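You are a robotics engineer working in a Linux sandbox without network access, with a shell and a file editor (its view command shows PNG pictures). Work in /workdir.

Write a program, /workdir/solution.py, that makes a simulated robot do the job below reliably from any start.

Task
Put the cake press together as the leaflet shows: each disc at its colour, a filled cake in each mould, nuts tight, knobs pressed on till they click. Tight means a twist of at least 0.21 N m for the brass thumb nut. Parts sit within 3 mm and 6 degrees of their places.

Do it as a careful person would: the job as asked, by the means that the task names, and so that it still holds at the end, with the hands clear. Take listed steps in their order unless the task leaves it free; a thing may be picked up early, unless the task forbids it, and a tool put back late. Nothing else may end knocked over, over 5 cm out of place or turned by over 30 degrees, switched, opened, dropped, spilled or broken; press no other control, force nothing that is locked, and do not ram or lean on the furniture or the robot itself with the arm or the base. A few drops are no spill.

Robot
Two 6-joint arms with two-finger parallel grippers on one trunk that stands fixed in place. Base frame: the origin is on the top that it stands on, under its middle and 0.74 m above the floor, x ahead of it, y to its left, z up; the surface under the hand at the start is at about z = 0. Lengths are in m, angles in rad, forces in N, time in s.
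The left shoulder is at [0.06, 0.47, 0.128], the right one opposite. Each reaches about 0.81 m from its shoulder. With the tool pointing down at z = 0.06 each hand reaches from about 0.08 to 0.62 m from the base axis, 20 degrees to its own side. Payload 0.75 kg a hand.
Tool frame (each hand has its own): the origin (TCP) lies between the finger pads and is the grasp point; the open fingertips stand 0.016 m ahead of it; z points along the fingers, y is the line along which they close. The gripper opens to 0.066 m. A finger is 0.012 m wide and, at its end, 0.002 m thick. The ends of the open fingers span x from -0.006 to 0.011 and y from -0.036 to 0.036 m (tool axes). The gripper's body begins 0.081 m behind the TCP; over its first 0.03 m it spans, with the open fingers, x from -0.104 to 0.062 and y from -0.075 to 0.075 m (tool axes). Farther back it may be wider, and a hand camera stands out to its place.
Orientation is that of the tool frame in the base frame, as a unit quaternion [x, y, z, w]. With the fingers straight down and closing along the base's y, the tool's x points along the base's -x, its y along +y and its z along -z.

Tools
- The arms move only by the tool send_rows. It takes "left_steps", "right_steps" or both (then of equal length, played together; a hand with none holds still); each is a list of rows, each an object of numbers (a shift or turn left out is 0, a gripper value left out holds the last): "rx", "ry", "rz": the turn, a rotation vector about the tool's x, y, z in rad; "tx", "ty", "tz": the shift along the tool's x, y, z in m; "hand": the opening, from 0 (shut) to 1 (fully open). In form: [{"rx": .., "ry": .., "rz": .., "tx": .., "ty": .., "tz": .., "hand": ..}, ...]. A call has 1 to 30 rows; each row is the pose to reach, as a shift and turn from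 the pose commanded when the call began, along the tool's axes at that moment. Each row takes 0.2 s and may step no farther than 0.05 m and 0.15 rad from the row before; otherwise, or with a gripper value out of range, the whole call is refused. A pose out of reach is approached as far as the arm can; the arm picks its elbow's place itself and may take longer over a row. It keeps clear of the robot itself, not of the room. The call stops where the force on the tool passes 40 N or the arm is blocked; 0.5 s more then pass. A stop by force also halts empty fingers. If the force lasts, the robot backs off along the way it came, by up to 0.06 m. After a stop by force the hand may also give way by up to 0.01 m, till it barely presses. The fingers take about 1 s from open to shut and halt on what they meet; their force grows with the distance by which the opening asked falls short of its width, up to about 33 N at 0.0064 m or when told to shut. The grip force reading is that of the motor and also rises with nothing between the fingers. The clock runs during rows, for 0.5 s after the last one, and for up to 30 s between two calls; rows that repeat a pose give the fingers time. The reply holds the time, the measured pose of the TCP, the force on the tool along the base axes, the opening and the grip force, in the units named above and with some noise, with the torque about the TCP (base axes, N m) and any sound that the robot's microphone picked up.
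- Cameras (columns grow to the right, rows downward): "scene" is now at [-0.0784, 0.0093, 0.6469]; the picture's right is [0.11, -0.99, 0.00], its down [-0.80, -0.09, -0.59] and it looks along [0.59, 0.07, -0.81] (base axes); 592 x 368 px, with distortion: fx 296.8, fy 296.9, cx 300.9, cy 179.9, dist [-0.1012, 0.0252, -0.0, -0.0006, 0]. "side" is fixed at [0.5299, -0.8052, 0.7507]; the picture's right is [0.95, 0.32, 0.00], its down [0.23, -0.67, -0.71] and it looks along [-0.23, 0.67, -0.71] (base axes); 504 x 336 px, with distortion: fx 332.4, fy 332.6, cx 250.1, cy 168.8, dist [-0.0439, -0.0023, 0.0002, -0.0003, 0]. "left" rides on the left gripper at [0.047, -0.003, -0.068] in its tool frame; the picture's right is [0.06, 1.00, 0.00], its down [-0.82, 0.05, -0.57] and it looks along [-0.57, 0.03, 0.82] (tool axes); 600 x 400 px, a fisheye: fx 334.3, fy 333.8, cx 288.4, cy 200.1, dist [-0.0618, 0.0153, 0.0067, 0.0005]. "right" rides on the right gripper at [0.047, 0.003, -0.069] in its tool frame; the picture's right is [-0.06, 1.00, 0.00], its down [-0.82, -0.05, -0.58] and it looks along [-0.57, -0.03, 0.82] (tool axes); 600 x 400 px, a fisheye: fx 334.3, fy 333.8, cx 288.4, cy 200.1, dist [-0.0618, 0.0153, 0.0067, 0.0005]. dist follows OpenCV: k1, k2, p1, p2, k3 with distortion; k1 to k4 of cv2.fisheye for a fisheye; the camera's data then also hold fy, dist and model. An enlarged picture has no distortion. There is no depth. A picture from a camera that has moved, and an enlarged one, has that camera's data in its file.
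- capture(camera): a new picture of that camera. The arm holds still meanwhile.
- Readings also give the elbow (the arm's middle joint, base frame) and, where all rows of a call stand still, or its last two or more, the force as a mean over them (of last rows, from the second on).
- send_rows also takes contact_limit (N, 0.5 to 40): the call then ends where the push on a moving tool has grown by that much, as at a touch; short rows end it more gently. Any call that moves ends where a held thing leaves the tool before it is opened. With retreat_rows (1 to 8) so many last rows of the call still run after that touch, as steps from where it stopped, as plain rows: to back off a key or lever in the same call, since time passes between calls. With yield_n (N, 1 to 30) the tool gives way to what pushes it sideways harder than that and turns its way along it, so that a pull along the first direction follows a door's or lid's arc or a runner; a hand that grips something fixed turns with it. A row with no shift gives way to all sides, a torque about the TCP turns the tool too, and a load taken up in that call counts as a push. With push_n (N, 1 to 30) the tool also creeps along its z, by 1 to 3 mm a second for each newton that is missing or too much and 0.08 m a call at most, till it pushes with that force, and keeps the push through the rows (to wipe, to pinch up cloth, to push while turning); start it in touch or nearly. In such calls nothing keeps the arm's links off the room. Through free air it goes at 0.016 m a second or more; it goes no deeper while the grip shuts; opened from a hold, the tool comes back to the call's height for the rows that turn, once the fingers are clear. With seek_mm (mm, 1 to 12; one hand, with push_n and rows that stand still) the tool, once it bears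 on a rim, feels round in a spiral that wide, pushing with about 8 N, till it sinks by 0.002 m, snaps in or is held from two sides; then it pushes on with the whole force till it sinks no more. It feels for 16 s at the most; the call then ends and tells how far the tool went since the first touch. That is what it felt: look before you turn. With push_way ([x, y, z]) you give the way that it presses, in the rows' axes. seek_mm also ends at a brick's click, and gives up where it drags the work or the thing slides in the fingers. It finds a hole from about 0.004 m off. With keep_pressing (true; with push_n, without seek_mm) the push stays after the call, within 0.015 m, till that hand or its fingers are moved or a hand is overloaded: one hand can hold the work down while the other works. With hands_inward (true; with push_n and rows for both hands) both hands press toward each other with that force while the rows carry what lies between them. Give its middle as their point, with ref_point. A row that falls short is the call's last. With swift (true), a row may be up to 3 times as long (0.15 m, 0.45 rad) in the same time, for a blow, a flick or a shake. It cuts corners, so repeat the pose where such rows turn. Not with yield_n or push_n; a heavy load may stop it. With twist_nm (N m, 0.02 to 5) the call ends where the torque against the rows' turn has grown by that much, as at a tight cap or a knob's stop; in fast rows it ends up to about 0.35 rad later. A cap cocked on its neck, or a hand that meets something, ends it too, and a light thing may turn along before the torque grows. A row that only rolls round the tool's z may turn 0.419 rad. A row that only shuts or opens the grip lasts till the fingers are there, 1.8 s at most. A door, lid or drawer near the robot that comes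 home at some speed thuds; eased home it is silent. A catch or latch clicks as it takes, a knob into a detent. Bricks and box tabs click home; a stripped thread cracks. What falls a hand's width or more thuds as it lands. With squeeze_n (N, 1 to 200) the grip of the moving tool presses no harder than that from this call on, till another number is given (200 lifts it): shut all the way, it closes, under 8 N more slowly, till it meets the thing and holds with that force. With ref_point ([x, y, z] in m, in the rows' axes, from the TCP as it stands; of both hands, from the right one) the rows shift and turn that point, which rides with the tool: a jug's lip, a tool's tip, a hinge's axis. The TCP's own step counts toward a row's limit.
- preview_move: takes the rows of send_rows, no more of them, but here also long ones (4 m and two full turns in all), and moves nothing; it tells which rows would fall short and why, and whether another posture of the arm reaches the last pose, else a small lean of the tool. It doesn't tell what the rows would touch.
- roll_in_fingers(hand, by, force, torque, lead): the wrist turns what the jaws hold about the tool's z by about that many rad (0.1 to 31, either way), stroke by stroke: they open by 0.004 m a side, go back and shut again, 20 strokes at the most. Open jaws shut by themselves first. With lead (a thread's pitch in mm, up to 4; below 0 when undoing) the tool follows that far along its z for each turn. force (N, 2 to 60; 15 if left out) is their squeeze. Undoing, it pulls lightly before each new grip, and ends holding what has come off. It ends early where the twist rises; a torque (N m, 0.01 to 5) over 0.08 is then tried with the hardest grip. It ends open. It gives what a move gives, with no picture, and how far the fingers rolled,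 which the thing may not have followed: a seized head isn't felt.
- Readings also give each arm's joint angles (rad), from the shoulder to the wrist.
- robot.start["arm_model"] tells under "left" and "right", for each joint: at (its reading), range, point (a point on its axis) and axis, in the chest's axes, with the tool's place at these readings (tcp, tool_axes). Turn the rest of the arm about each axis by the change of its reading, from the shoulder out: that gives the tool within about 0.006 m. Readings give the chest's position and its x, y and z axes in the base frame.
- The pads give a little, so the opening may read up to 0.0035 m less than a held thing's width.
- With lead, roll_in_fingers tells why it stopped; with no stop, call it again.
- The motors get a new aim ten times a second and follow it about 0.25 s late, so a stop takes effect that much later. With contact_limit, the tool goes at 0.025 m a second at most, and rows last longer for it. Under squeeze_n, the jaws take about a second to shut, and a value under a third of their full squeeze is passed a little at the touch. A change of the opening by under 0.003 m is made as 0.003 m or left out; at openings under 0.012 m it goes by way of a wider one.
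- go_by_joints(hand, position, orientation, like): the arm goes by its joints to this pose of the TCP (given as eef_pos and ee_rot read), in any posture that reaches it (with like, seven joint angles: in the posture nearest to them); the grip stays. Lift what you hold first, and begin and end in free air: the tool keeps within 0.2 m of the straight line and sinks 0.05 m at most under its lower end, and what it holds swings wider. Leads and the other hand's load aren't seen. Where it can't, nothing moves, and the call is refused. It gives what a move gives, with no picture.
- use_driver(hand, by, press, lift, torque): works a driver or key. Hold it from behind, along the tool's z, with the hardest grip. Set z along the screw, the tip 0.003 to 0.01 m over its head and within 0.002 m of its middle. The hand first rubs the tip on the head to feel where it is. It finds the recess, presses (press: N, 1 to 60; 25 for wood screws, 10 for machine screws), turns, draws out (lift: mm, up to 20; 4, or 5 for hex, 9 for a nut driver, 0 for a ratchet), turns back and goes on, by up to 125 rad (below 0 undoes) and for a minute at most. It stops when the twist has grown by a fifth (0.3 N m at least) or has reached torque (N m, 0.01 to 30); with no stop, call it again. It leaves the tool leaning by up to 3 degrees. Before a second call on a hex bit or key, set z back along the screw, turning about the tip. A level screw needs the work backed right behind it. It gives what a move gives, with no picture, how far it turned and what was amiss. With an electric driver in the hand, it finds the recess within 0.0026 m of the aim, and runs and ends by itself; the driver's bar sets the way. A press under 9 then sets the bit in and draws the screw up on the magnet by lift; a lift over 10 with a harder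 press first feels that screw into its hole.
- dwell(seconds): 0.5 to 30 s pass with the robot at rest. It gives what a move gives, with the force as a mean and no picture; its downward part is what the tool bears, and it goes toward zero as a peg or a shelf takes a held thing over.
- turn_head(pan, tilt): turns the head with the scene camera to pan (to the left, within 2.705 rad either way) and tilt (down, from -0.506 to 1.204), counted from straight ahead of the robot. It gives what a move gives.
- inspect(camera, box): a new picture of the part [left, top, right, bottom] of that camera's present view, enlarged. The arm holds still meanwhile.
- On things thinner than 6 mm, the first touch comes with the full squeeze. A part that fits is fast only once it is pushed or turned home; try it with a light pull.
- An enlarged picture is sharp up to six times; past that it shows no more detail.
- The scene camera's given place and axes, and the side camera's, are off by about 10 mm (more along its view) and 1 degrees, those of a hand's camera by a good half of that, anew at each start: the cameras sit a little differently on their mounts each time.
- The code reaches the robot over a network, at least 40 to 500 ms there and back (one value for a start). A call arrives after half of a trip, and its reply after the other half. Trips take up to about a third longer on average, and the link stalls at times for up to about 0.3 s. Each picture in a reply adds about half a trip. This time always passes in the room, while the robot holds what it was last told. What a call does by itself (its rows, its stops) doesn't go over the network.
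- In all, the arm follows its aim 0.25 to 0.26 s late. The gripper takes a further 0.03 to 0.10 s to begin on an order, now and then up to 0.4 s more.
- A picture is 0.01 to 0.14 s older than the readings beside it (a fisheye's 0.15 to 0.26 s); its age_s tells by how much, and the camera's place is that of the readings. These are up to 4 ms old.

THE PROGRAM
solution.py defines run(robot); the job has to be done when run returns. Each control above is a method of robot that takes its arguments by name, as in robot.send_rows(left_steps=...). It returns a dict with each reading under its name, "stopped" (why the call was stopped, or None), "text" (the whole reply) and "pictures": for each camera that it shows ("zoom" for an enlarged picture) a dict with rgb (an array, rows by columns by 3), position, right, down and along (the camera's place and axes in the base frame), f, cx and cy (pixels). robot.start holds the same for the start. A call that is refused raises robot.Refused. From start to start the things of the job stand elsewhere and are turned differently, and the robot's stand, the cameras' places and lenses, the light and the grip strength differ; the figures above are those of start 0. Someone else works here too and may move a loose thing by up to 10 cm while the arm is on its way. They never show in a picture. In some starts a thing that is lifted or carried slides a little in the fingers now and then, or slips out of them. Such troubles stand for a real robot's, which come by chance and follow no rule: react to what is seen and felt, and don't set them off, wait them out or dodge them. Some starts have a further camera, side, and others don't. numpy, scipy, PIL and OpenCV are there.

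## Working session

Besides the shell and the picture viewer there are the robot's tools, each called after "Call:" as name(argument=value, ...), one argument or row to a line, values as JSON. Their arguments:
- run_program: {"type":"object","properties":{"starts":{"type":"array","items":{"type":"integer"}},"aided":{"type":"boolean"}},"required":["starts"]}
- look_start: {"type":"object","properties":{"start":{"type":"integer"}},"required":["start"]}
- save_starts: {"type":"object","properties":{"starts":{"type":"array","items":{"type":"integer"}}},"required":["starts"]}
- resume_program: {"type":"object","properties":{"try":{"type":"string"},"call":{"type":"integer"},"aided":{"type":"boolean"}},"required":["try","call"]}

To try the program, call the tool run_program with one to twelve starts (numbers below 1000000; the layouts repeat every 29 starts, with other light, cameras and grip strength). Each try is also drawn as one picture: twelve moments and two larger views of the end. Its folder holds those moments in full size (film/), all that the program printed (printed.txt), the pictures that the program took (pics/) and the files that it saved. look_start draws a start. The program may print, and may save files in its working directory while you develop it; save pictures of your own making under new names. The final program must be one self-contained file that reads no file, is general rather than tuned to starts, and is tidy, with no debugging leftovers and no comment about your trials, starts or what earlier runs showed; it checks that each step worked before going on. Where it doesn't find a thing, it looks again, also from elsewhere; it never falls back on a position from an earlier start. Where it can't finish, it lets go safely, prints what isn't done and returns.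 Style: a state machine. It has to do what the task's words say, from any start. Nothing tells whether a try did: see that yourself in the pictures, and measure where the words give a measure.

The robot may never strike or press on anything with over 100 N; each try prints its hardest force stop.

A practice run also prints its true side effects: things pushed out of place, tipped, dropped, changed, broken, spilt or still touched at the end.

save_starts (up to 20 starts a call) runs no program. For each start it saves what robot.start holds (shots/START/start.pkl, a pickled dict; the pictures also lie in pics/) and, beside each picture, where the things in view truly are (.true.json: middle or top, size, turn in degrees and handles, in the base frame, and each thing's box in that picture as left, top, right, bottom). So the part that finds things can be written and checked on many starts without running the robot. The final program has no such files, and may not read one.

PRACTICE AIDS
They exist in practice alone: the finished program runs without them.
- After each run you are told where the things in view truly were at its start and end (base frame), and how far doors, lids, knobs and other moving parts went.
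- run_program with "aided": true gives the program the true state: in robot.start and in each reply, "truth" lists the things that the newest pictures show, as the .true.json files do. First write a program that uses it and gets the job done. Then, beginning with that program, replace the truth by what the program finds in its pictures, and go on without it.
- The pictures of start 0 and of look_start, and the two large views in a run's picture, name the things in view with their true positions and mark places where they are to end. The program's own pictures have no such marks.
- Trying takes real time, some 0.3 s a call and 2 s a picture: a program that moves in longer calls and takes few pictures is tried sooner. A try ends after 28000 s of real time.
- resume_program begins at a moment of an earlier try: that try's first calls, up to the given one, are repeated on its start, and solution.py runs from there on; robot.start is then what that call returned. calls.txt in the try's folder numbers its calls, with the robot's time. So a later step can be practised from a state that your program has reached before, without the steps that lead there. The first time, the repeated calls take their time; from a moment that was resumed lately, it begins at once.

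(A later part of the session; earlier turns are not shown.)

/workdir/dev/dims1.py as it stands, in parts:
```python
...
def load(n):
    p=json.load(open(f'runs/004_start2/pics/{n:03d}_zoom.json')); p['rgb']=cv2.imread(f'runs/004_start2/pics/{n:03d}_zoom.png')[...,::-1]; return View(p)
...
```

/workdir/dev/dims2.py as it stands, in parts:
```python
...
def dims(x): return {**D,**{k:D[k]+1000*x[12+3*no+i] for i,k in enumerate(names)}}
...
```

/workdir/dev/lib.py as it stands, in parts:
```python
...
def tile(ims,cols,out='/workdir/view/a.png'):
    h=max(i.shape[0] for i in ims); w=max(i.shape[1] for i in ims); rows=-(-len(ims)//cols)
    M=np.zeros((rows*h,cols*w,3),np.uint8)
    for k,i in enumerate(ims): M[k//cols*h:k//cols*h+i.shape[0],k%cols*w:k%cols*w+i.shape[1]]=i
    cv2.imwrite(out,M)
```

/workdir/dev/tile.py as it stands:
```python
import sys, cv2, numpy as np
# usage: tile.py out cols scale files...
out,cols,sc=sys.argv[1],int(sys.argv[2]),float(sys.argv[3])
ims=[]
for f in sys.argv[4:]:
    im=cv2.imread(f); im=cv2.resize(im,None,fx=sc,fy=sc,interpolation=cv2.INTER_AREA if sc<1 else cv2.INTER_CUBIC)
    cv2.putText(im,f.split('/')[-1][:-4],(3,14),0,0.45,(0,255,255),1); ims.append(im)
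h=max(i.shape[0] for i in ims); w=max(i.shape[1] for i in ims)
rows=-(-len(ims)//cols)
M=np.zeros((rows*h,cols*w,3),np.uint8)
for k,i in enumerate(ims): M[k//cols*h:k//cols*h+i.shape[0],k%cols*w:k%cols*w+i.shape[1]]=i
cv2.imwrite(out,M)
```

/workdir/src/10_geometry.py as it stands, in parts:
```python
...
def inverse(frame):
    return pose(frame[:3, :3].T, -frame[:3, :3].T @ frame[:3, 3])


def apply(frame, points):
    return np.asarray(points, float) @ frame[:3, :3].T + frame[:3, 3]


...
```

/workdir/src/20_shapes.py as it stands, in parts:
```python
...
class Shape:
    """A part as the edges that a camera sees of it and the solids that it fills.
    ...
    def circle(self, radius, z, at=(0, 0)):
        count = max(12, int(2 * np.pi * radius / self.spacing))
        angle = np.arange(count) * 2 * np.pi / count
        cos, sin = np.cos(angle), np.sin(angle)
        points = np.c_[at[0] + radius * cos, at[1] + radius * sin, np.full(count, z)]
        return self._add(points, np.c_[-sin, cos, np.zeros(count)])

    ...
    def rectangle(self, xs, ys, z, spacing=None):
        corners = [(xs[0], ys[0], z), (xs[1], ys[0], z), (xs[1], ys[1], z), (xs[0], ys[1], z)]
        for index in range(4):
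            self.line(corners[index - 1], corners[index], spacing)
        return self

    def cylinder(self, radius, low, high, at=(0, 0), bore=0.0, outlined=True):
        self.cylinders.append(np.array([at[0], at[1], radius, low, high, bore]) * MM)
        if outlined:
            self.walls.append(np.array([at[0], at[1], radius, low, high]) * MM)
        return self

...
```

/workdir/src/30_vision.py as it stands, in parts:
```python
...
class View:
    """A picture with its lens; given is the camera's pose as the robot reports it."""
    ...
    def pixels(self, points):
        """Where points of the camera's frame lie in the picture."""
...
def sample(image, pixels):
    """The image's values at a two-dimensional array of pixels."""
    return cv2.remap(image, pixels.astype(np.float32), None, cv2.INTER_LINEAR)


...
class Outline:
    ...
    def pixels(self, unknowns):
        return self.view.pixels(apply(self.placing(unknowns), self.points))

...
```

```bash
cd /workdir; cat dev/lib.py; cat solution.py; cat dev/dims.py; cat dev/cal1.py
```

```text
import glob,pickle,json,sys,os,time
for _f in sorted(glob.glob('/workdir/src/*.py')): exec(compile(open(_f).read(),_f,'exec'))
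np.set_printoptions(precision=2,suppress=True,linewidth=200)
def draw(view,outs,x,sc=2):
    im=cv2.resize(np.clip(view.rgb,0,255).astype(np.uint8)[...,::-1],None,fx=sc,fy=sc,interpolation=cv2.INTER_CUBIC)
    for o in outs:
        if o.view is not view or not len(o.points): continue
        for p,m in zip(o.pixels(x),o.matched(x)):
            cv2.circle(im,tuple(np.round(((p+.5)*sc-.5)*8).astype(int).tolist()),7,(0,255,0) if m else (0,0,255),-1,cv2.LINE_AA,3)
    return im
def tile(ims,cols,out='/workdir/view/a.png'):
    h=max(i.shape[0] for i in ims); w=max(i.shape[1] for i in ims); rows=-(-len(ims)//cols)
    M=np.zeros((rows*h,cols*w,3),np.uint8)
    for k,i in enumerate(ims): M[k//cols*h:k//cols*h+i.shape[0],k%cols*w:k%cols*w+i.shape[1]]=i
    cv2.imwrite(out,M)
import sys; sys.path.insert(0,'/workdir/dev')
from lib import *
LOG=[]
def run(robot):
    def call(name,note=None,**kw):
        r=getattr(robot,name)(**kw); LOG.append((name,dict(kw,note=note),r))
        if r['stopped']: print(r['stopped'])
        return r
    H=('left','right'); SH={'left':pose(place=[.06,.47,.128]),'right':pose(place=[.06,-.47,.128])}; DOWN=np.diag([-1.,1,-1])
    LOG.append(('start',{},robot.start)); cmd={}
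    def rq(r,h): return joints_at(inverse(SH[h])@pose(Rotation.from_quat(r[h+'_ee_rot']).as_matrix(),r[h+'_eef_pos']))
    for h,sg in zip(H,(1,-1)):
        cmd[h]=pose(DOWN,[0.22,sg*.03,.16]); T=SH[h]@cmd[h]
        r=call('go_by_joints',hand=h,position=T[:3,3].tolist(),orientation=[0,1,0,0])
    r=call('turn_head',pan=0,tilt=1.09)
    call('capture',camera='scene')
    for j in range(3):
        for i in range(3): call('inspect',camera='scene',box=[188*i,117*j,188*i+216,117*j+134])
    if 'side' in robot.start['pictures']:
        v=View(robot.start['pictures']['side'])
        for X in ([0,0,.15],[.06,-.47,.1],[.6,0,.12]):
            u=v.pixels(apply(inverse(v.given),X)); call('inspect',camera='side',box=np.clip(np.r_[u-[105,70],u+[105,70]],0,[504,336]*2).astype(int).tolist())
    def send(aims,note):
        kw={}
        for h in H:
            rows=[]
            for a in aims[h]:
                T=joint_frames(a)[6]; D=inverse(cmd[h])@T; rows.append(dict(zip(ROW_KEYS,np.r_[D[:3,3],rotation_vector(D[:3,:3])].tolist())))
            kw[h+'_steps']=rows; cmd[h]=T
        return call('send_rows',note=note,**kw)
    trim={h:np.zeros((2,6)) for h in H}
    def aim(h,q,s):
        G=gravity_torques(q,0); t=trim[h]
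        return q-SOFTNESS*G+t.mean(0)+s*(PLAY+PLAY_UNDER_LOAD*np.abs(G)+(t[1]-t[0])/2)
    rng=np.random.default_rng(int(robot.start['left_eef_pos'][0]*1e4))
    for i in range(14):
        tgt={};TT={}
        for h,sg in zip(H,(1,-1)):
            if i%2==0:
                rad=rng.uniform(.3,.6); az=-sg*rng.uniform(-.1,.3); tilt=np.clip((rad-.46)*5,0,.7)+rng.uniform(0,.15)
                TT[h]=pose(rotation([0,0,az+rng.uniform(-.5,.5)])@rotation([0,-tilt,0])@rotation([0,0,rng.uniform(-1,1)])@DOWN,[rad*np.cos(az),rad*np.sin(az),.07])
            else: TT[h]=shifted(old[h],[0,0,-.03])
            tgt[h]=joints_at(TT[h])
        old=TT
        for it in range(6):
            q={h:rq(r,h) for h in H}; n=min(int(np.sqrt(max(np.abs(tgt[h]-q[h]).max() for h in H))*20)+1,27); aims={};S={}
            for h in H:
                d=tgt[h]-q[h]
                if it:
                    e=difference(TT[h],joint_frames(q[h])[6]); e[3:]*=np.abs(e[3:])>.004; d=np.linalg.solve(jacobian(q[h]),e)
                s=np.sign(d)*(np.abs(d)>np.array([.5,.8,.8,1.2,1.2,2])*1e-3); d=d*np.abs(s); S[h]=(q[h],d,s,trim[h].copy(),TT[h])
                f=np.arange(1,n+1)/n; f=f*f*(3-2*f)
                aims[h]=[aim(h,q[h]+a*d,s) for a in f]+[aim(h,q[h]+d,s),aim(h,q[h]+d,0*s)]
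            r=send(aims,(i,it,S))
            for h in H:
                q0,d,s,_,_=S[h]; e=q0+d-rq(r,h)
                for j in range(6):
                    if s[j] and it: trim[h][int(s[j]>0),j]+=.4*e[j]
    pickle.dump(LOG,open('log.pkl','wb'))
from lib import *
D=dict(top=16,x0=-56,x1=42,yh=158,rnd=2,m0=-52,m1=-36,mw=22,pitch=82,post=138,postr=10,sh=103,studr=4,stud=125,studtr=3,pegr=5,pegz=20,pegtr=3,pegt=22.5,
 dr=25.5,dc=12,dtr=24,dh=14,dbz=0.5, mr=29,mi=26.5,mh=50, pr=25.5,ph=12,pb=1,rr=6,rh=100,tr=4,th=110, bl=155,bw=16,bh=12,h1=7.5,h2=4.75,
 kr=16,kz0=10,kz1=22,ktr=14,ktz=24,knr=9, nr=15,nh=19,nz=9,nhr=4.3,nnr=9)
def shapes(d):
    g=type('o',(),d); S={}
    b=Shape()
    b.box((g.x0+.7,g.x1-.7),(-g.yh+.7,g.yh-.7),(0,g.top-.6)).rectangle((g.x0+.3*g.rnd,g.x1-.3*g.rnd),(-g.yh+.3*g.rnd,g.yh-.3*g.rnd),g.top-.3*g.rnd,4)
    b.rectangle((g.x0+.3*g.rnd,g.x1-.3*g.rnd),(-g.yh+.3*g.rnd,g.yh-.3*g.rnd),.3*g.rnd,4)
    for k in (-1,0,1):
        b.rectangle((g.m0,g.m1),(k*g.pitch-g.mw,k*g.pitch+g.mw),g.top).circle(g.pegtr,g.pegt,(0,k*g.pitch)).circle(g.pegr,g.pegz,(0,k*g.pitch))
        b.cylinder(g.pegr,g.top,g.pegz,(0,k*g.pitch)).cylinder(g.pegtr,g.top,g.pegt,(0,k*g.pitch),outlined=False)
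    for k in (-1,1):
        at=(0,k*g.post); b.cylinder(g.postr,g.top,g.sh,at).cylinder(g.studr,g.sh,g.stud-1,at).circle(g.postr,g.sh,at).circle(g.postr,g.top,at).circle(g.studtr,g.stud,at)
    S['base']=b
    S['disc']=Shape().cylinder(g.dr,g.dbz,g.dc).cylinder(g.dtr,g.dc,g.dh,outlined=False).circle(g.dr,g.dbz).circle(g.dr,g.dc).circle(g.dtr,g.dh)
    S['mould']=Shape().cylinder(g.mr,0,g.mh,bore=g.mi).circle(g.mr,0).circle(g.mr,g.mh).circle(g.mi,g.mh).circle(g.mi,0)
    S['plunger']=Shape().cylinder(g.pr,g.pb,g.ph).circle(g.pr,g.pb).circle(g.pr,g.ph).cylinder(g.rr,g.ph,g.rh).circle(g.rr,g.ph).circle(g.rr,g.rh).cylinder(g.tr,g.rh,g.th)
    b=Shape().box((-g.bw,g.bw),(-g.bl,g.bl),(0,g.bh)).rectangle((-g.bw,g.bw),(-g.bl,g.bl),0).rectangle((-g.bw,g.bw),(-g.bl,g.bl),g.bh)
    for k in (-1,0,1): b.circle(g.h1,g.bh,(0,k*g.pitch))
    for k in (-1,1): b.circle(g.h2,g.bh,(0,k*g.post))
    S['bar']=b
    S['knob']=Shape().cylinder(g.kr,g.kz0,g.kz1).circle(g.kr,g.kz0).circle(g.kr,g.kz1).circle(g.ktr,g.ktz).cylinder(g.ktr,g.kz1,g.ktz,outlined=False)
    S['nut']=Shape().cylinder(g.nr,g.nz,g.nh).circle(g.nr,g.nz).circle(g.nr,g.nh).circle(g.nhr,g.nh)
    return S
from dims import *
from kin import Kin,readT,J6
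d,OB=pickle.load(open('dev/dims.pkl','rb')); S=shapes(d)
def world_outline(v,cam):
    P=[];Tn=[]
    for j,o in enumerate(OB):
        if o[0]=='nut': continue
        F=upright(o[1],o[2],0,o[3]); p,t=S[o[0]].outline(apply(inverse(F),cam[:3,3])); p=apply(F,p); t=t@F[:3,:3].T
        m=np.ones(len(p),bool)
        for jj,oo in enumerate(OB):
            if jj!=j: G=inverse(upright(oo[1],oo[2],0,oo[3])); m&=~S[oo[0]].hides(apply(G,cam[:3,3]),apply(G,p),.001)
        P.append(p[m]);Tn.append(t[m])
    P=np.vstack(P);Tn=np.vstack(Tn); m=v.shows(v.pixels(apply(inverse(cam),P)))
    return Outline(v,P[m],Tn[m],lambda x:inverse(cam@nudged(np.eye(4),x)))
def locate(v,cam,span):
    o=world_outline(v,cam); o.points=o.points[::3]; o.tangents=o.tangents[::3]
    g=np.arange(-span,span+.01,.5)*DEG
    tr=np.array([[0,0,z,a,b,c] for a in g for b in g for c in np.array([-4,-2,0,2,4] if span>3 else [-1.5,0,1.5])*DEG for z in ((-.012,0,.012) if span>3 else (0,))])
    sc=np.concatenate([o.likeness(np.zeros(6),tr[i:i+2000],2.5) for i in range(0,len(tr),2000)]); best=None
    for k in np.argsort(-sc)[:4]:
        c=cam@nudged(np.eye(4),tr[k])
        for rs in ([8,6,5,4],[3,3,2,2,1.5]):
            o=world_outline(v,c); x,C=fit([o],np.zeros(6),[.02]*3+[.1]*3,rs); c=c@nudged(np.eye(4),x)
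        m=o.matched(x)
        if best is None or m.sum()>best[0]: best=(m.sum(),m.mean(),c,C,o,x)
    return best
if __name__=='__main__':
  out={}; ims=[]
  for s in (2,31,60):
    L=pickle.load(open(f'runs/006_start{s}/log.pkl','rb'))
    for h in ('left','right'):
        K=Kin(L[0][2]['arm_model'][h]); R=[]; last=None
        for n,kw,r in L:
            if h+'_eef_pos' in r: last=r
            if n=='capture' and kw['camera']==h: R.append((last,View(r['pictures'][h])))
        mask=np.percentile([v.rgb.max(2) for _,v in R[:12]],80,axis=0)<85
        mask=cv2.dilate(mask.astype(np.uint8),np.ones((9,9)))>0
        corr=None; out[s,h]=[]
        for i,(r,v) in enumerate(R):
            v.blocked=mask
            b=locate(v,v.given@corr,3) if corr is not None else None
            if b is None or b[1]<.55: b=locate(v,v.given,8)
            if b[1]>.55: corr=inverse(v.given)@b[2]
            T=readT(r,h); q=K.ik(T,np.array(r[h+'_joint angles'])[J6])
            out[s,h].append(dict(T=T,q=q,given=v.given,cam=b[2],C=b[3],m=b[1],K=K,r={k:w for k,w in r.items() if k!='pictures'}))
            if s==60 and i in(0,3,8): ims.append(draw(v,[b[4]],b[5],1))
  pickle.dump(out,open('dev/cal1.pkl','wb')); tile(ims,3)
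```

View /workdir/start0/pics/000_scene.png

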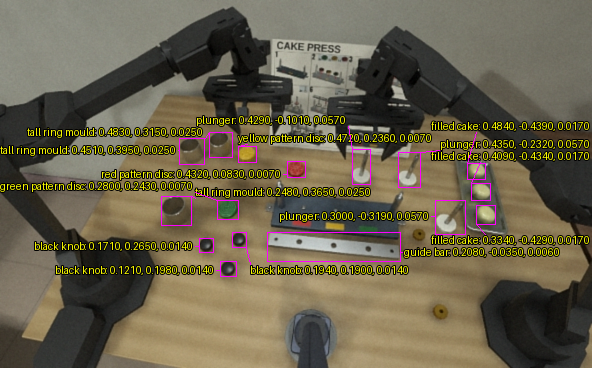

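```bash
cd /workdir; cat dev/grip1.py dev/grip2.py dev/cal2.py dev/cal3.py; cat shots/0/pics/*scene*.true.json | head -80; ls runs; ls runs/008_start9 runs/008_start9/pics
```

```text
from cal1 import *
import kin
out=pickle.load(open('dev/cal1.pkl','rb'))
def calib(k):
    E=out[k]; M0=inverse(E[0]['T'])@E[0]['given']; K=E[0]['K']
    def tool(x,q):
        T,J,P,A=K.fk(q,True); lever=np.cross(A,T[:3,3]-P)[:,2]
        return pose(None,P[1])@nudged(np.eye(4),x[18:24])@pose(None,-P[1])@K.fk(q+x[6:12]+x[12:18]*lever/.4)
    sp=np.r_[[.005]*3,[.01]*3,[.03]*6,[.003]*6,[.001]*3,[.002]*3]
    s=least_squares(lambda x:np.r_[(np.array([difference(e['cam'],tool(x,e['q'])@nudged(M0,x[:6])) for e in E])/[.0005,.0005,.0005,.002,.002,.002]).ravel(),x/sp],np.zeros(24),max_nfev=5)
    return K,(lambda q:tool(s.x,q)),nudged(M0,s.x[:6])
if __name__=='__main__':
    K,tool,M=calib((2,'right'))
    L=pickle.load(open('runs/007_start2/log.pkl','rb')); Z=[];last=None
    for n,kw,r in L:
        if 'right_eef_pos' in r: last=r
        if n=='inspect' and kw['camera']=='scene': Z.append((View(r['pictures']['zoom']),last))
    b=locate(Z[0][0],Z[0][0].given,3); print(b[:2],difference(b[2],Z[0][0].given)*1000); cam=b[2]; ims=[]
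    for k,ax,fix,sc,zr,ar in ((2,1,(0,.002),6,(25,-125),(-75,25)),(4,0,(1,.034),6,(25,-125),(70,-30)),(1,1,(0,.01),2,(25,-425),(-90,90)),(3,0,(1,0),2,(25,-425),(75,-125))):
        v,r=Z[k]; T=tool(K.ik(readT(r,'right'),np.array(r['right_joint angles'])[J6])); eye=apply(inverse(T),cam[:3,3]); print(eye)
        zz=np.linspace(*zr,abs(zr[0]-zr[1])*sc+1); aa=np.linspace(*ar,abs(ar[0]-ar[1])*sc+1)
        P=np.zeros((len(aa),len(zz),3)); P[...,2]=zz*MM; P[...,ax]=aa[:,None]*MM; P[...,fix[0]]=fix[1]*np.sign(eye[fix[0]])
        im=np.clip(sample(v.rgb,v.pixels(apply(inverse(cam)@T,P)))*1.2,0,255).astype(np.uint8)[...,::-1].copy(); st=10 if sc>3 else 50
        for i,z in enumerate(zz):
            if abs(z/st-round(z/st))<1e-6: im[::3,i]=(0,255,0); cv2.putText(im,str(round(z)),(i+2,12),0,.45,(0,0,255),1)
        for i,z in enumerate(aa):
            if abs(z/st-round(z/st))<1e-6: im[i,::3]=(0,255,0); cv2.putText(im,str(round(z)),(2,i-2),0,.45,(0,0,255),1)
        ims.append(im)
    cv2.imwrite('view/a.png',np.vstack([np.hstack(ims[:2]),np.hstack([np.pad(ims[2],((0,40),(0,0),(0,0))),ims[3]])]))
from grip1 import *
F0=np.array([[12,27,-36],[6.7,2.3,14.7],[6.7,0.3,14.7],[-3,0.3,14.7],[-24,4.2,-37]],float)
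def finger(F,w):
    P=[];T=[]
    for s in (-1,1):
        G=F*MM; G=G+[0,w/2,0]; G=G*[1,s,1]
        for a,b,n in ((0,1,40),(1,2,2),(2,3,8),(3,4,60)):
            t=(np.arange(n)[:,None]+1)/(n+1); P.append(G[a]+t*(G[b]-G[a])); T.append(np.tile(unit(G[b]-G[a]),(n,1)))
    return np.vstack(P),np.vstack(T)
data=[];M=[]
for s in (2,60):
    L=pickle.load(open(f'runs/007_start{s}/log.pkl','rb'))
    for h in ('left','right'):
        M.append(calib((s,h))[2])
        for n,kw,r in L:
            if h+'_eef_pos' in r: w=r[h+'_gripper_width']
            if n in('capture',) and kw['camera']==h and w>.005: data.append((len(M)-1,View(list(r['pictures'].values())[0]),w))
x=np.zeros(24+15); sp=np.r_[np.tile([.0003,.0003,.001,.001,.001,.015],4),[.004,.004,.0001]+[.001]*9+[.003,.003,.0001]]
def px(x,k,v,w,e=0):
    P,T=finger(F0+x[24:].reshape(5,3)/MM,w); return v.pixels(apply(inverse(nudged(np.eye(4),x[6*k:6*k+6])@M[k]),P+e*T))
for reach in (14,12,10,8,6,4,3,2,2,2):
    A=[];b=[];W=[]
    for k,v,w in data:
        p=px(x,k,v,w); n=unit(px(x,k,v,w,1e-5)-p)[:,::-1]*(1,-1); o,wt=v.edges_near(p,n,reach)
        A.append(np.array([((px(x+1e-6*e,k,v,w)-p)*n).sum(1)/1e-6 for e in np.eye(len(x))]).T); b.append(o); W.append(wt*v.shows(p))
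    A,b,W=np.vstack(A),np.hstack(b),np.hstack(W); st=0*x
    for sc in np.array([1,.6,.4,.3])*reach:
        t=W/(1+((b-A@st)/sc)**2)**2; H=A.T*t@A+np.diag(sp**-2); st=np.linalg.solve(H,A.T*t@b-x/sp**2)
    x+=st; print(reach,'%.2f'%np.median(np.abs(b[W>.2])),end='; ')
print(); print(x[:24].reshape(4,6)*1000); print(F0+x[24:].reshape(5,3)/MM)
print([round(float(np.sqrt(np.mean(np.minimum(np.abs(r),1)**2))),2) for r in b.reshape(len(data),-1)])
ims=[]
for k,v,w in (data[0],data[6],data[11],data[13]):
    im=np.clip(v.rgb*1.5,0,255).astype(np.uint8)[...,::-1].copy()
    for p in px(x,k,v,w): cv2.circle(im,tuple(np.round(p*8).astype(int).tolist()),6,(0,255,0),-1,cv2.LINE_AA,3)
    ims.append(im[90:])
tile(ims,2)
from lib import *
import kin
out=pickle.load(open('dev/cal1.pkl','rb'))
np.set_printoptions(precision=1)
for k in out:
    print(k,[round(e['m'],2).item() for e in out[k]])
for k in [(60,'left')]:
    for e in out[k]:
        d=difference(inverse(e['given'])@e['cam'],np.eye(4)); w=difference(e['cam'],e['given']); M=inverse(e['T'])@e['given']
        print(e['T'][:3,3]*100,'%.1f'%e['q'][5],'cam',d[:3]*1000,d[3:]*1000,'world',w[:3]*1000,w[3:]*1000,'M',M[:3,3]*1000)
from lib import *
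import kin
out=pickle.load(open('dev/cal1.pkl','rb'))
np.set_printoptions(precision=1)
def model(x,e,M0,opt):
    K=e['K']; q=e['q']; T,J,P,A=K.fk(q,True)
    lever=np.cross(A,T[:3,3]-P)[:,2]
    dq=x[6:12]+opt[0]*x[12:18]*lever/.4+opt[1]*(x[18:24]*np.sin(q)+x[24:30]*np.cos(q))+opt[2]*(x[30:36]*np.sin(2*q)+x[36:42]*np.cos(2*q))
    B=pose(None,P[1])@nudged(np.eye(4),opt[3]*x[42:48])@pose(None,-P[1])
    return B@K.fk(q+dq)@nudged(M0,x[:6])
for opt in ((0,0,0,0),(1,0,0,1),(1,1,0,1),(1,1,1,1)):
  print(opt)
  for k in out:
    E=out[k]; M0=inverse(E[0]['T'])@E[0]['given']
    sp=np.r_[[.005]*3,[.02]*3,[.03]*6,[.03]*6,[.02]*24,[.003]*3,[.01]*3]
    f=lambda x:np.array([difference(e['cam'],model(x,e,M0,opt)) for e in E])
    s=least_squares(lambda x:np.r_[(f(x)/[.0005,.0005,.0005,.002,.002,.002]).ravel(),x/sp],np.zeros(len(sp)),max_nfev=5)
    r=f(s.x)*1000; print(k,np.sqrt((r**2).mean(0)),s.x[:12]*1000)
    if k==(60,'left') and opt==(1,0,0,1): print(np.c_[r,[e['T'][:3,3]*1000 for e in E]],s.x[12:18]*1000,s.x[42:]*1000)
{"time_s": 0.0, "things": [{"name": "red pattern disc", "centre": [0.432, 0.083, 0.007], "size": [0.051, 0.051, 0.014], "yaw": -97.0, "tilt": 0, "foot_top_z": [0.0, 0.014], "box": [287, 161, 305, 177]}, {"name": "tall ring mould", "centre": [0.248, 0.365, 0.025], "size": [0.058, 0.058, 0.05], "yaw": -105.0, "tilt": 0, "foot_top_z": [0.0, 0.05], "box": [161, 196, 191, 225]}, {"name": "filled cake", "centre": [0.334, -0.429, 0.017], "size": [0.048, 0.048, 0.026], "yaw": -94.0, "tilt": 0, "foot_top_z": [0.004, 0.03], "box": [476, 205, 495, 224]}, {"name": "plunger", "centre": [0.3, -0.319, 0.057], "size": [0.051, 0.051, 0.114], "yaw": 101.0, "tilt": 0, "foot_top_z": [0.0, 0.114], "box": [435, 200, 465, 234]}, {"name": "yellow pattern disc", "centre": [0.472, 0.236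, 0.007], "size": [0.051, 0.051, 0.014], "yaw": 8.0, "tilt": 0, "foot_top_z": [0.0, 0.014], "box": [238, 146, 256, 162]}, {"name": "tall ring mould", "centre": [0.451, 0.395, 0.025], "size": [0.058, 0.058, 0.05], "yaw": 86.0, "tilt": 0, "foot_top_z": [0.0, 0.05], "box": [179, 138, 204, 164]}, {"name": "filled cake", "centre": [0.409, -0.434, 0.017], "size": [0.048, 0.048, 0.026], "yaw": -24.0, "tilt": 0, "foot_top_z": [0.004, 0.03], "box": [471, 183, 490, 200]}, {"name": "plunger", "centre": [0.435, -0.232, 0.057], "size": [0.051, 0.051, 0.114], "yaw": 94.0, "tilt": 0, "foot_top_z": [0.0, 0.114], "box": [398, 152, 420, 187]}, {"name": "green pattern disc", "centre": [0.28, 0.243, 0.007], "size": [0.051, 0.051, 0.014], "yaw": -75.0, "tilt": 0, "foot_top_z": [0.0, 0.014], "box": [217, 200, 238, 219]}, {"name": "tall ring mould", "centre": [0.483, 0.315, 0.025], "size": [0.058, 0.058, 0.05], "yaw": -84.0, "tilt": 0, "foot_top_z": [0.0, 0.05], "box": [209, 132, 232, 157]}, {"name": "filled cake", "centre": [0.484, -0.439, 0.017], "size": [0.048, 0.048, 0.026], "yaw": 46.0, "tilt": 0, "foot_top_z": [0.004, 0.03], "box": [467, 163, 485, 179]}, {"name": "plunger", "centre": [0.429, -0.101, 0.057], "size": [0.051, 0.051, 0.114], "yaw": -151.0, "tilt": 0, "foot_top_z": [0.0, 0.114], "box": [352, 149, 370, 184]}, {"name": "guide bar", "centre": [0.208, -0.035, 0.006], "size": [0.31, 0.032, 0.012], "yaw": -90.0, "tilt": 0, "foot_top_z": [0.0, 0.012], "box": [267, 232, 400, 261]}, {"name": "black knob", "centre": [0.194, 0.19, 0.014], "size": [0.032, 0.032, 0.027], "yaw": -74.0, "tilt": 0, "foot_top_z": [0.0, 0.027], "box": [232, 232, 246, 247]}, {"name": "black knob", "centre": [0.121, 0.198, 0.014], "size": [0.032, 0.032, 0.027], "yaw": 167.0, "tilt": 0, "foot_top_z": [0.0, 0.027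], "box": [220, 261, 236, 276]}, {"name": "black knob", "centre": [0.171, 0.265, 0.014], "size": [0.032, 0.032, 0.027], "yaw": -103.0, "tilt": 0, "foot_top_z": [0.0, 0.027], "box": [199, 238, 213, 252]}]}003_start2
004_start2
005_start2
006_start2
006_start31
006_start60
007_start10
007_start2
007_start60
008_start13
008_start21
008_start24
008_start9
runs/008_start9:
calls.txt
film
film.png
log.pkl
pics
printed.txt
solution.py

runs/008_start9/pics:
000_left.json
000_left.png
000_right.json
000_right.png
000_scene.json
000_scene.png
000_side.json
000_side.png
004_scene.json
004_scene.png
005_zoom.json
005_zoom.png
006_zoom.json
006_zoom.png
007_zoom.json
007_zoom.png
008_zoom.json
008_zoom.png
009_zoom.json
009_zoom.png
010_zoom.json
010_zoom.png
011_zoom.json
011_zoom.png
012_zoom.json
012_zoom.png
013_zoom.json
013_zoom.png
014_zoom.json
014_zoom.png
015_zoom.json
015_zoom.png
016_zoom.json
016_zoom.png
```

```bash
cd /workdir; python3 dev/tile.py view/a.png 5 0.55 $(for i in $(seq 0 24); do ls shots/$i/pics/*scene*.png; done); python3 - <<'E'
import sys; sys.path.insert(0,'dev')
from lib import *
L=pickle.load(open('runs/008_start9/log.pkl','rb'))
for n,kw,r in L[:8]:
    print(n,{k:(v['rgb'].shape,v['f']) for k,v in r.get('pictures',{}).items()})
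print(L[1][2]['text'])
d,OB=pickle.load(open('dev/dims.pkl','rb')); print({k:round(float(v),2) for k,v in d.items()})
E
```

```text
start {'scene': ((368, 592, 3), 333.2), 'right': ((400, 600, 3), 334.3), 'left': ((400, 600, 3), 334.3), 'side': ((336, 504, 3), 354.5)}
go_by_joints {}
go_by_joints {}
turn_head {}
capture {'scene': ((368, 592, 3), 333.2)}
inspect {'zoom': ((373, 592, 3), 807.1)}
inspect {'zoom': ((373, 592, 3), 877.8)}
inspect {'zoom': ((373, 592, 3), 807.7)}
clock: 1.3
left_eef_pos: [0.2839, 0.4994, 0.284]
left_ee_rot: [-0.002, 1.0, 0.0, -0.009]
left_contact_force: [8.6, -0.6, 7.3]
left_moment: [-0.01, -0.05, 0.03]
left_gripper_width: 0.0659
left_gripper_force: 0.0
left_joint angles: [-0.129, -0.41, 0.0, 1.791, -0.002, 1.78, -0.126]
left_elbow: [-0.005, 0.4619, 0.427]
right_eef_pos: [0.3007, -0.4701, 0.3263]
right_ee_rot: [0.002, 1.0, -0.001, -0.004]
right_contact_force: [-0.2, 0.3, -1.7]
right_moment: [0.02, -0.26, 0.0]
right_gripper_width: 0.0659
right_gripper_force: 0.1
right_joint angles: [0.002, -0.335, 0.0, 1.583, -0.002, 1.901, 0.002]
right_elbow: [0.018, -0.4701, 0.431]
chest position: [0.0001, 0.0002, 0.128]
chest axes: [[1.0, 0.0, 0.0], [0.0, 1.0, 0.0], [0.0, 0.0, 1.0]]
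head pan, tilt: [0.08, 0.976]
{'top': 16.44, 'x0': -56.62, 'x1': 42.79, 'yh': 158.84, 'rnd': 4.52, 'm0': -50.91, 'm1': -34.8, 'mw': 22.06, 'pitch': 82.01, 'post': 138.03, 'postr': 8.98, 'sh': 102.12, 'studr': 3.79, 'stud': 125.07, 'studtr': 2.96, 'pegr': 4.78, 'pegz': 19.96, 'pegtr': 3.16, 'pegt': 22.35, 'dr': 25.61, 'dc': 11.67, 'dtr': 23.77, 'dh': 14.0, 'dbz': 1.26, 'mr': 28.88, 'mi': 26.57, 'mh': 50.0, 'pr': 25.58, 'ph': 11.63, 'pb': 0.5, 'rr': 5.92, 'rh': 100.89, 'tr': 3.84, 'th': 110.0, 'bl': 155.08, 'bw': 16.07, 'bh': 12.0, 'h1': 7.05, 'h2': 4.67, 'kr': 15.9, 'kz0': 10.8, 'kz1': 19.73, 'ktr': 13.99, 'ktz': 24.99, 'knr': 9.0, 'nr': 14.3, 'nh': 18.18, 'nz': 7.8, 'nhr': 4.29, 'nnr': 9.0}
```

View /workdir/view/a.png

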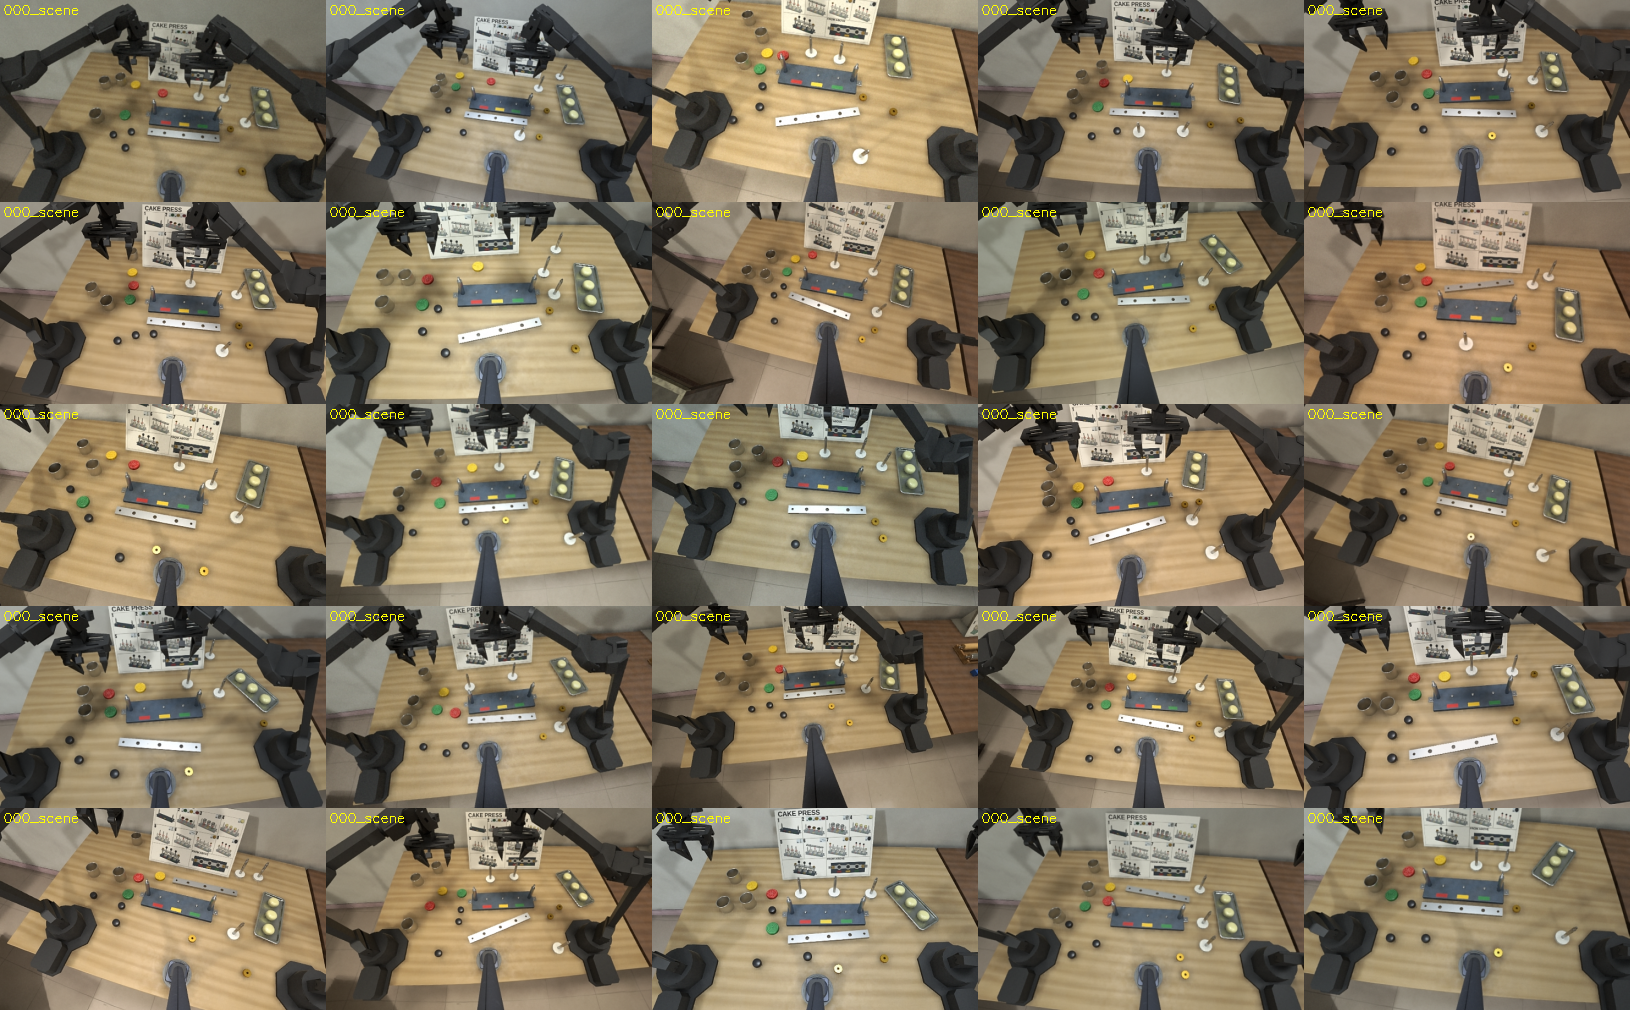

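```bash
cd /workdir; cat > src/25_parts.py <<'E'


STATIONS = (82, 0, -82)
POSTS = (138, -138)
MARK_X = -43


def plate_shape():
    shape = Shape().box((-55.9, 42.1), (-158.1, 158.1), (0, 15.8))
    for z in (1.4, 15.1):
        shape.rectangle((-55.3, 41.4), (-157.5, 157.5), z, spacing=4)
    for y in STATIONS:
        shape.rectangle((MARK_X - 8, MARK_X + 8.1), (y - 22, y + 22), 16.4)
        shape.cylinder(4.8, 16, 20, (0, y)).cylinder(3.15, 16, 22.3, (0, y), outlined=False)
        shape.circle(4.8, 20, (0, y)).circle(3.15, 22.3, (0, y))
    for y in POSTS:
        shape.cylinder(9, 16, 102.1, (0, y)).cylinder(3.8, 102.1, 124, (0, y))
        shape.circle(9, 16.3, (0, y)).circle(9, 102.1, (0, y)).circle(3, 125, (0, y))
    return shape


def bar_shape():
    shape = Shape().box((-16, 16), (-155, 155), (0, 12))
    for z in (0, 12):
        shape.rectangle((-16, 16), (-155, 155), z, spacing=3)
    for y in STATIONS + POSTS:
        shape.circle(7.05 if y in STATIONS else 4.7, 12, (0, y))
    return shape


PLATE = plate_shape()
BAR = bar_shape()
DISC = (Shape().cylinder(25.6, 1.2, 11.7).cylinder(23.8, 11.7, 14, outlined=False)
        .circle(25.6, 1.2).circle(25.6, 11.7).circle(23.8, 14))
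MOULD = (Shape().cylinder(28.9, 0, 50, bore=26.55)
         .circle(28.9, 0).circle(26.55, 0).circle(28.9, 50).circle(26.55, 50))
CAKE = Shape().cylinder(24, 3, 22).circle(24, 3).circle(24, 22)
PLUNGER = (Shape().cylinder(25.6, 0.5, 11.7).cylinder(5.95, 11.7, 101).cylinder(3.85, 101, 110)
           .cylinder(2, 110, 114, outlined=False)
           .circle(25.6, 0.5).circle(25.6, 11.7).circle(5.95, 11.7).circle(5.95, 101))
NUT = (Shape(1.5).cylinder(14.3, 7.8, 18.1).cylinder(9, 0, 7.8)
       .circle(14.3, 7.8).circle(14.3, 18.1).circle(4.3, 18.1))
KNOB = (Shape(1.5).cylinder(15.9, 10.8, 19.8).cylinder(14, 19.8, 25, outlined=False)
        .cylinder(9, 0, 10.8, outlined=False).circle(15.9, 10.8).circle(15.9, 19.8).circle(14, 25))
E
cat > dev/mos1.py <<'E'
from lib import *
def tiles(s):
    if s==24:
        import json
        from PIL import Image
        out=[]
        for f in sorted(glob.glob('/workdir/runs/008_start24/pics/*zoom.json'))[:9]:
            d=json.load(open(f)); d['rgb']=np.array(Image.open(f[:-4]+'png').convert('RGB')); out.append(d)
        return out
    L=pickle.load(open(f'/workdir/runs/008_start{s}/log.pkl','rb'))
    return [r['pictures']['zoom'] for n,kw,r in L if n=='inspect' and kw['camera']=='scene']
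if __name__=='__main__':
  ims=[]
  for s in (9,13,21):
    V=[View(p) for p in tiles(s)]
    xs=np.arange(.8,-.15,-.001); ys=np.arange(.75,-.75,-.001)
    P=np.stack([*np.meshgrid(xs,ys,indexing='ij'),np.zeros((len(xs),len(ys)))],-1).astype(np.float32)
    t=time.time(); acc=np.zeros(P.shape,np.float32); W=np.zeros(P.shape[:2],np.float32)
    for v in V:
        px=v.pixels(apply(inverse(v.given),P)); w=np.clip(np.minimum(px,v.size-1-px).min(-1),0,None)
        c=sample(v.rgb,px); m=w>W; acc[m]=c[m]; W[m]=w[m]
    print(time.time()-t,V[0].given[:3,3])
    ims.append(np.clip(acc,0,255).astype(np.uint8)[...,::-1])
  tile(ims[:1],1)
E
cd dev && python3 mos1.py
```

```text
1.069929838180542 [-0.09  0.    0.64]
1.0211620330810547 [-0.09  0.    0.64]
1.0329391956329346 [-0.09 -0.    0.64]
```

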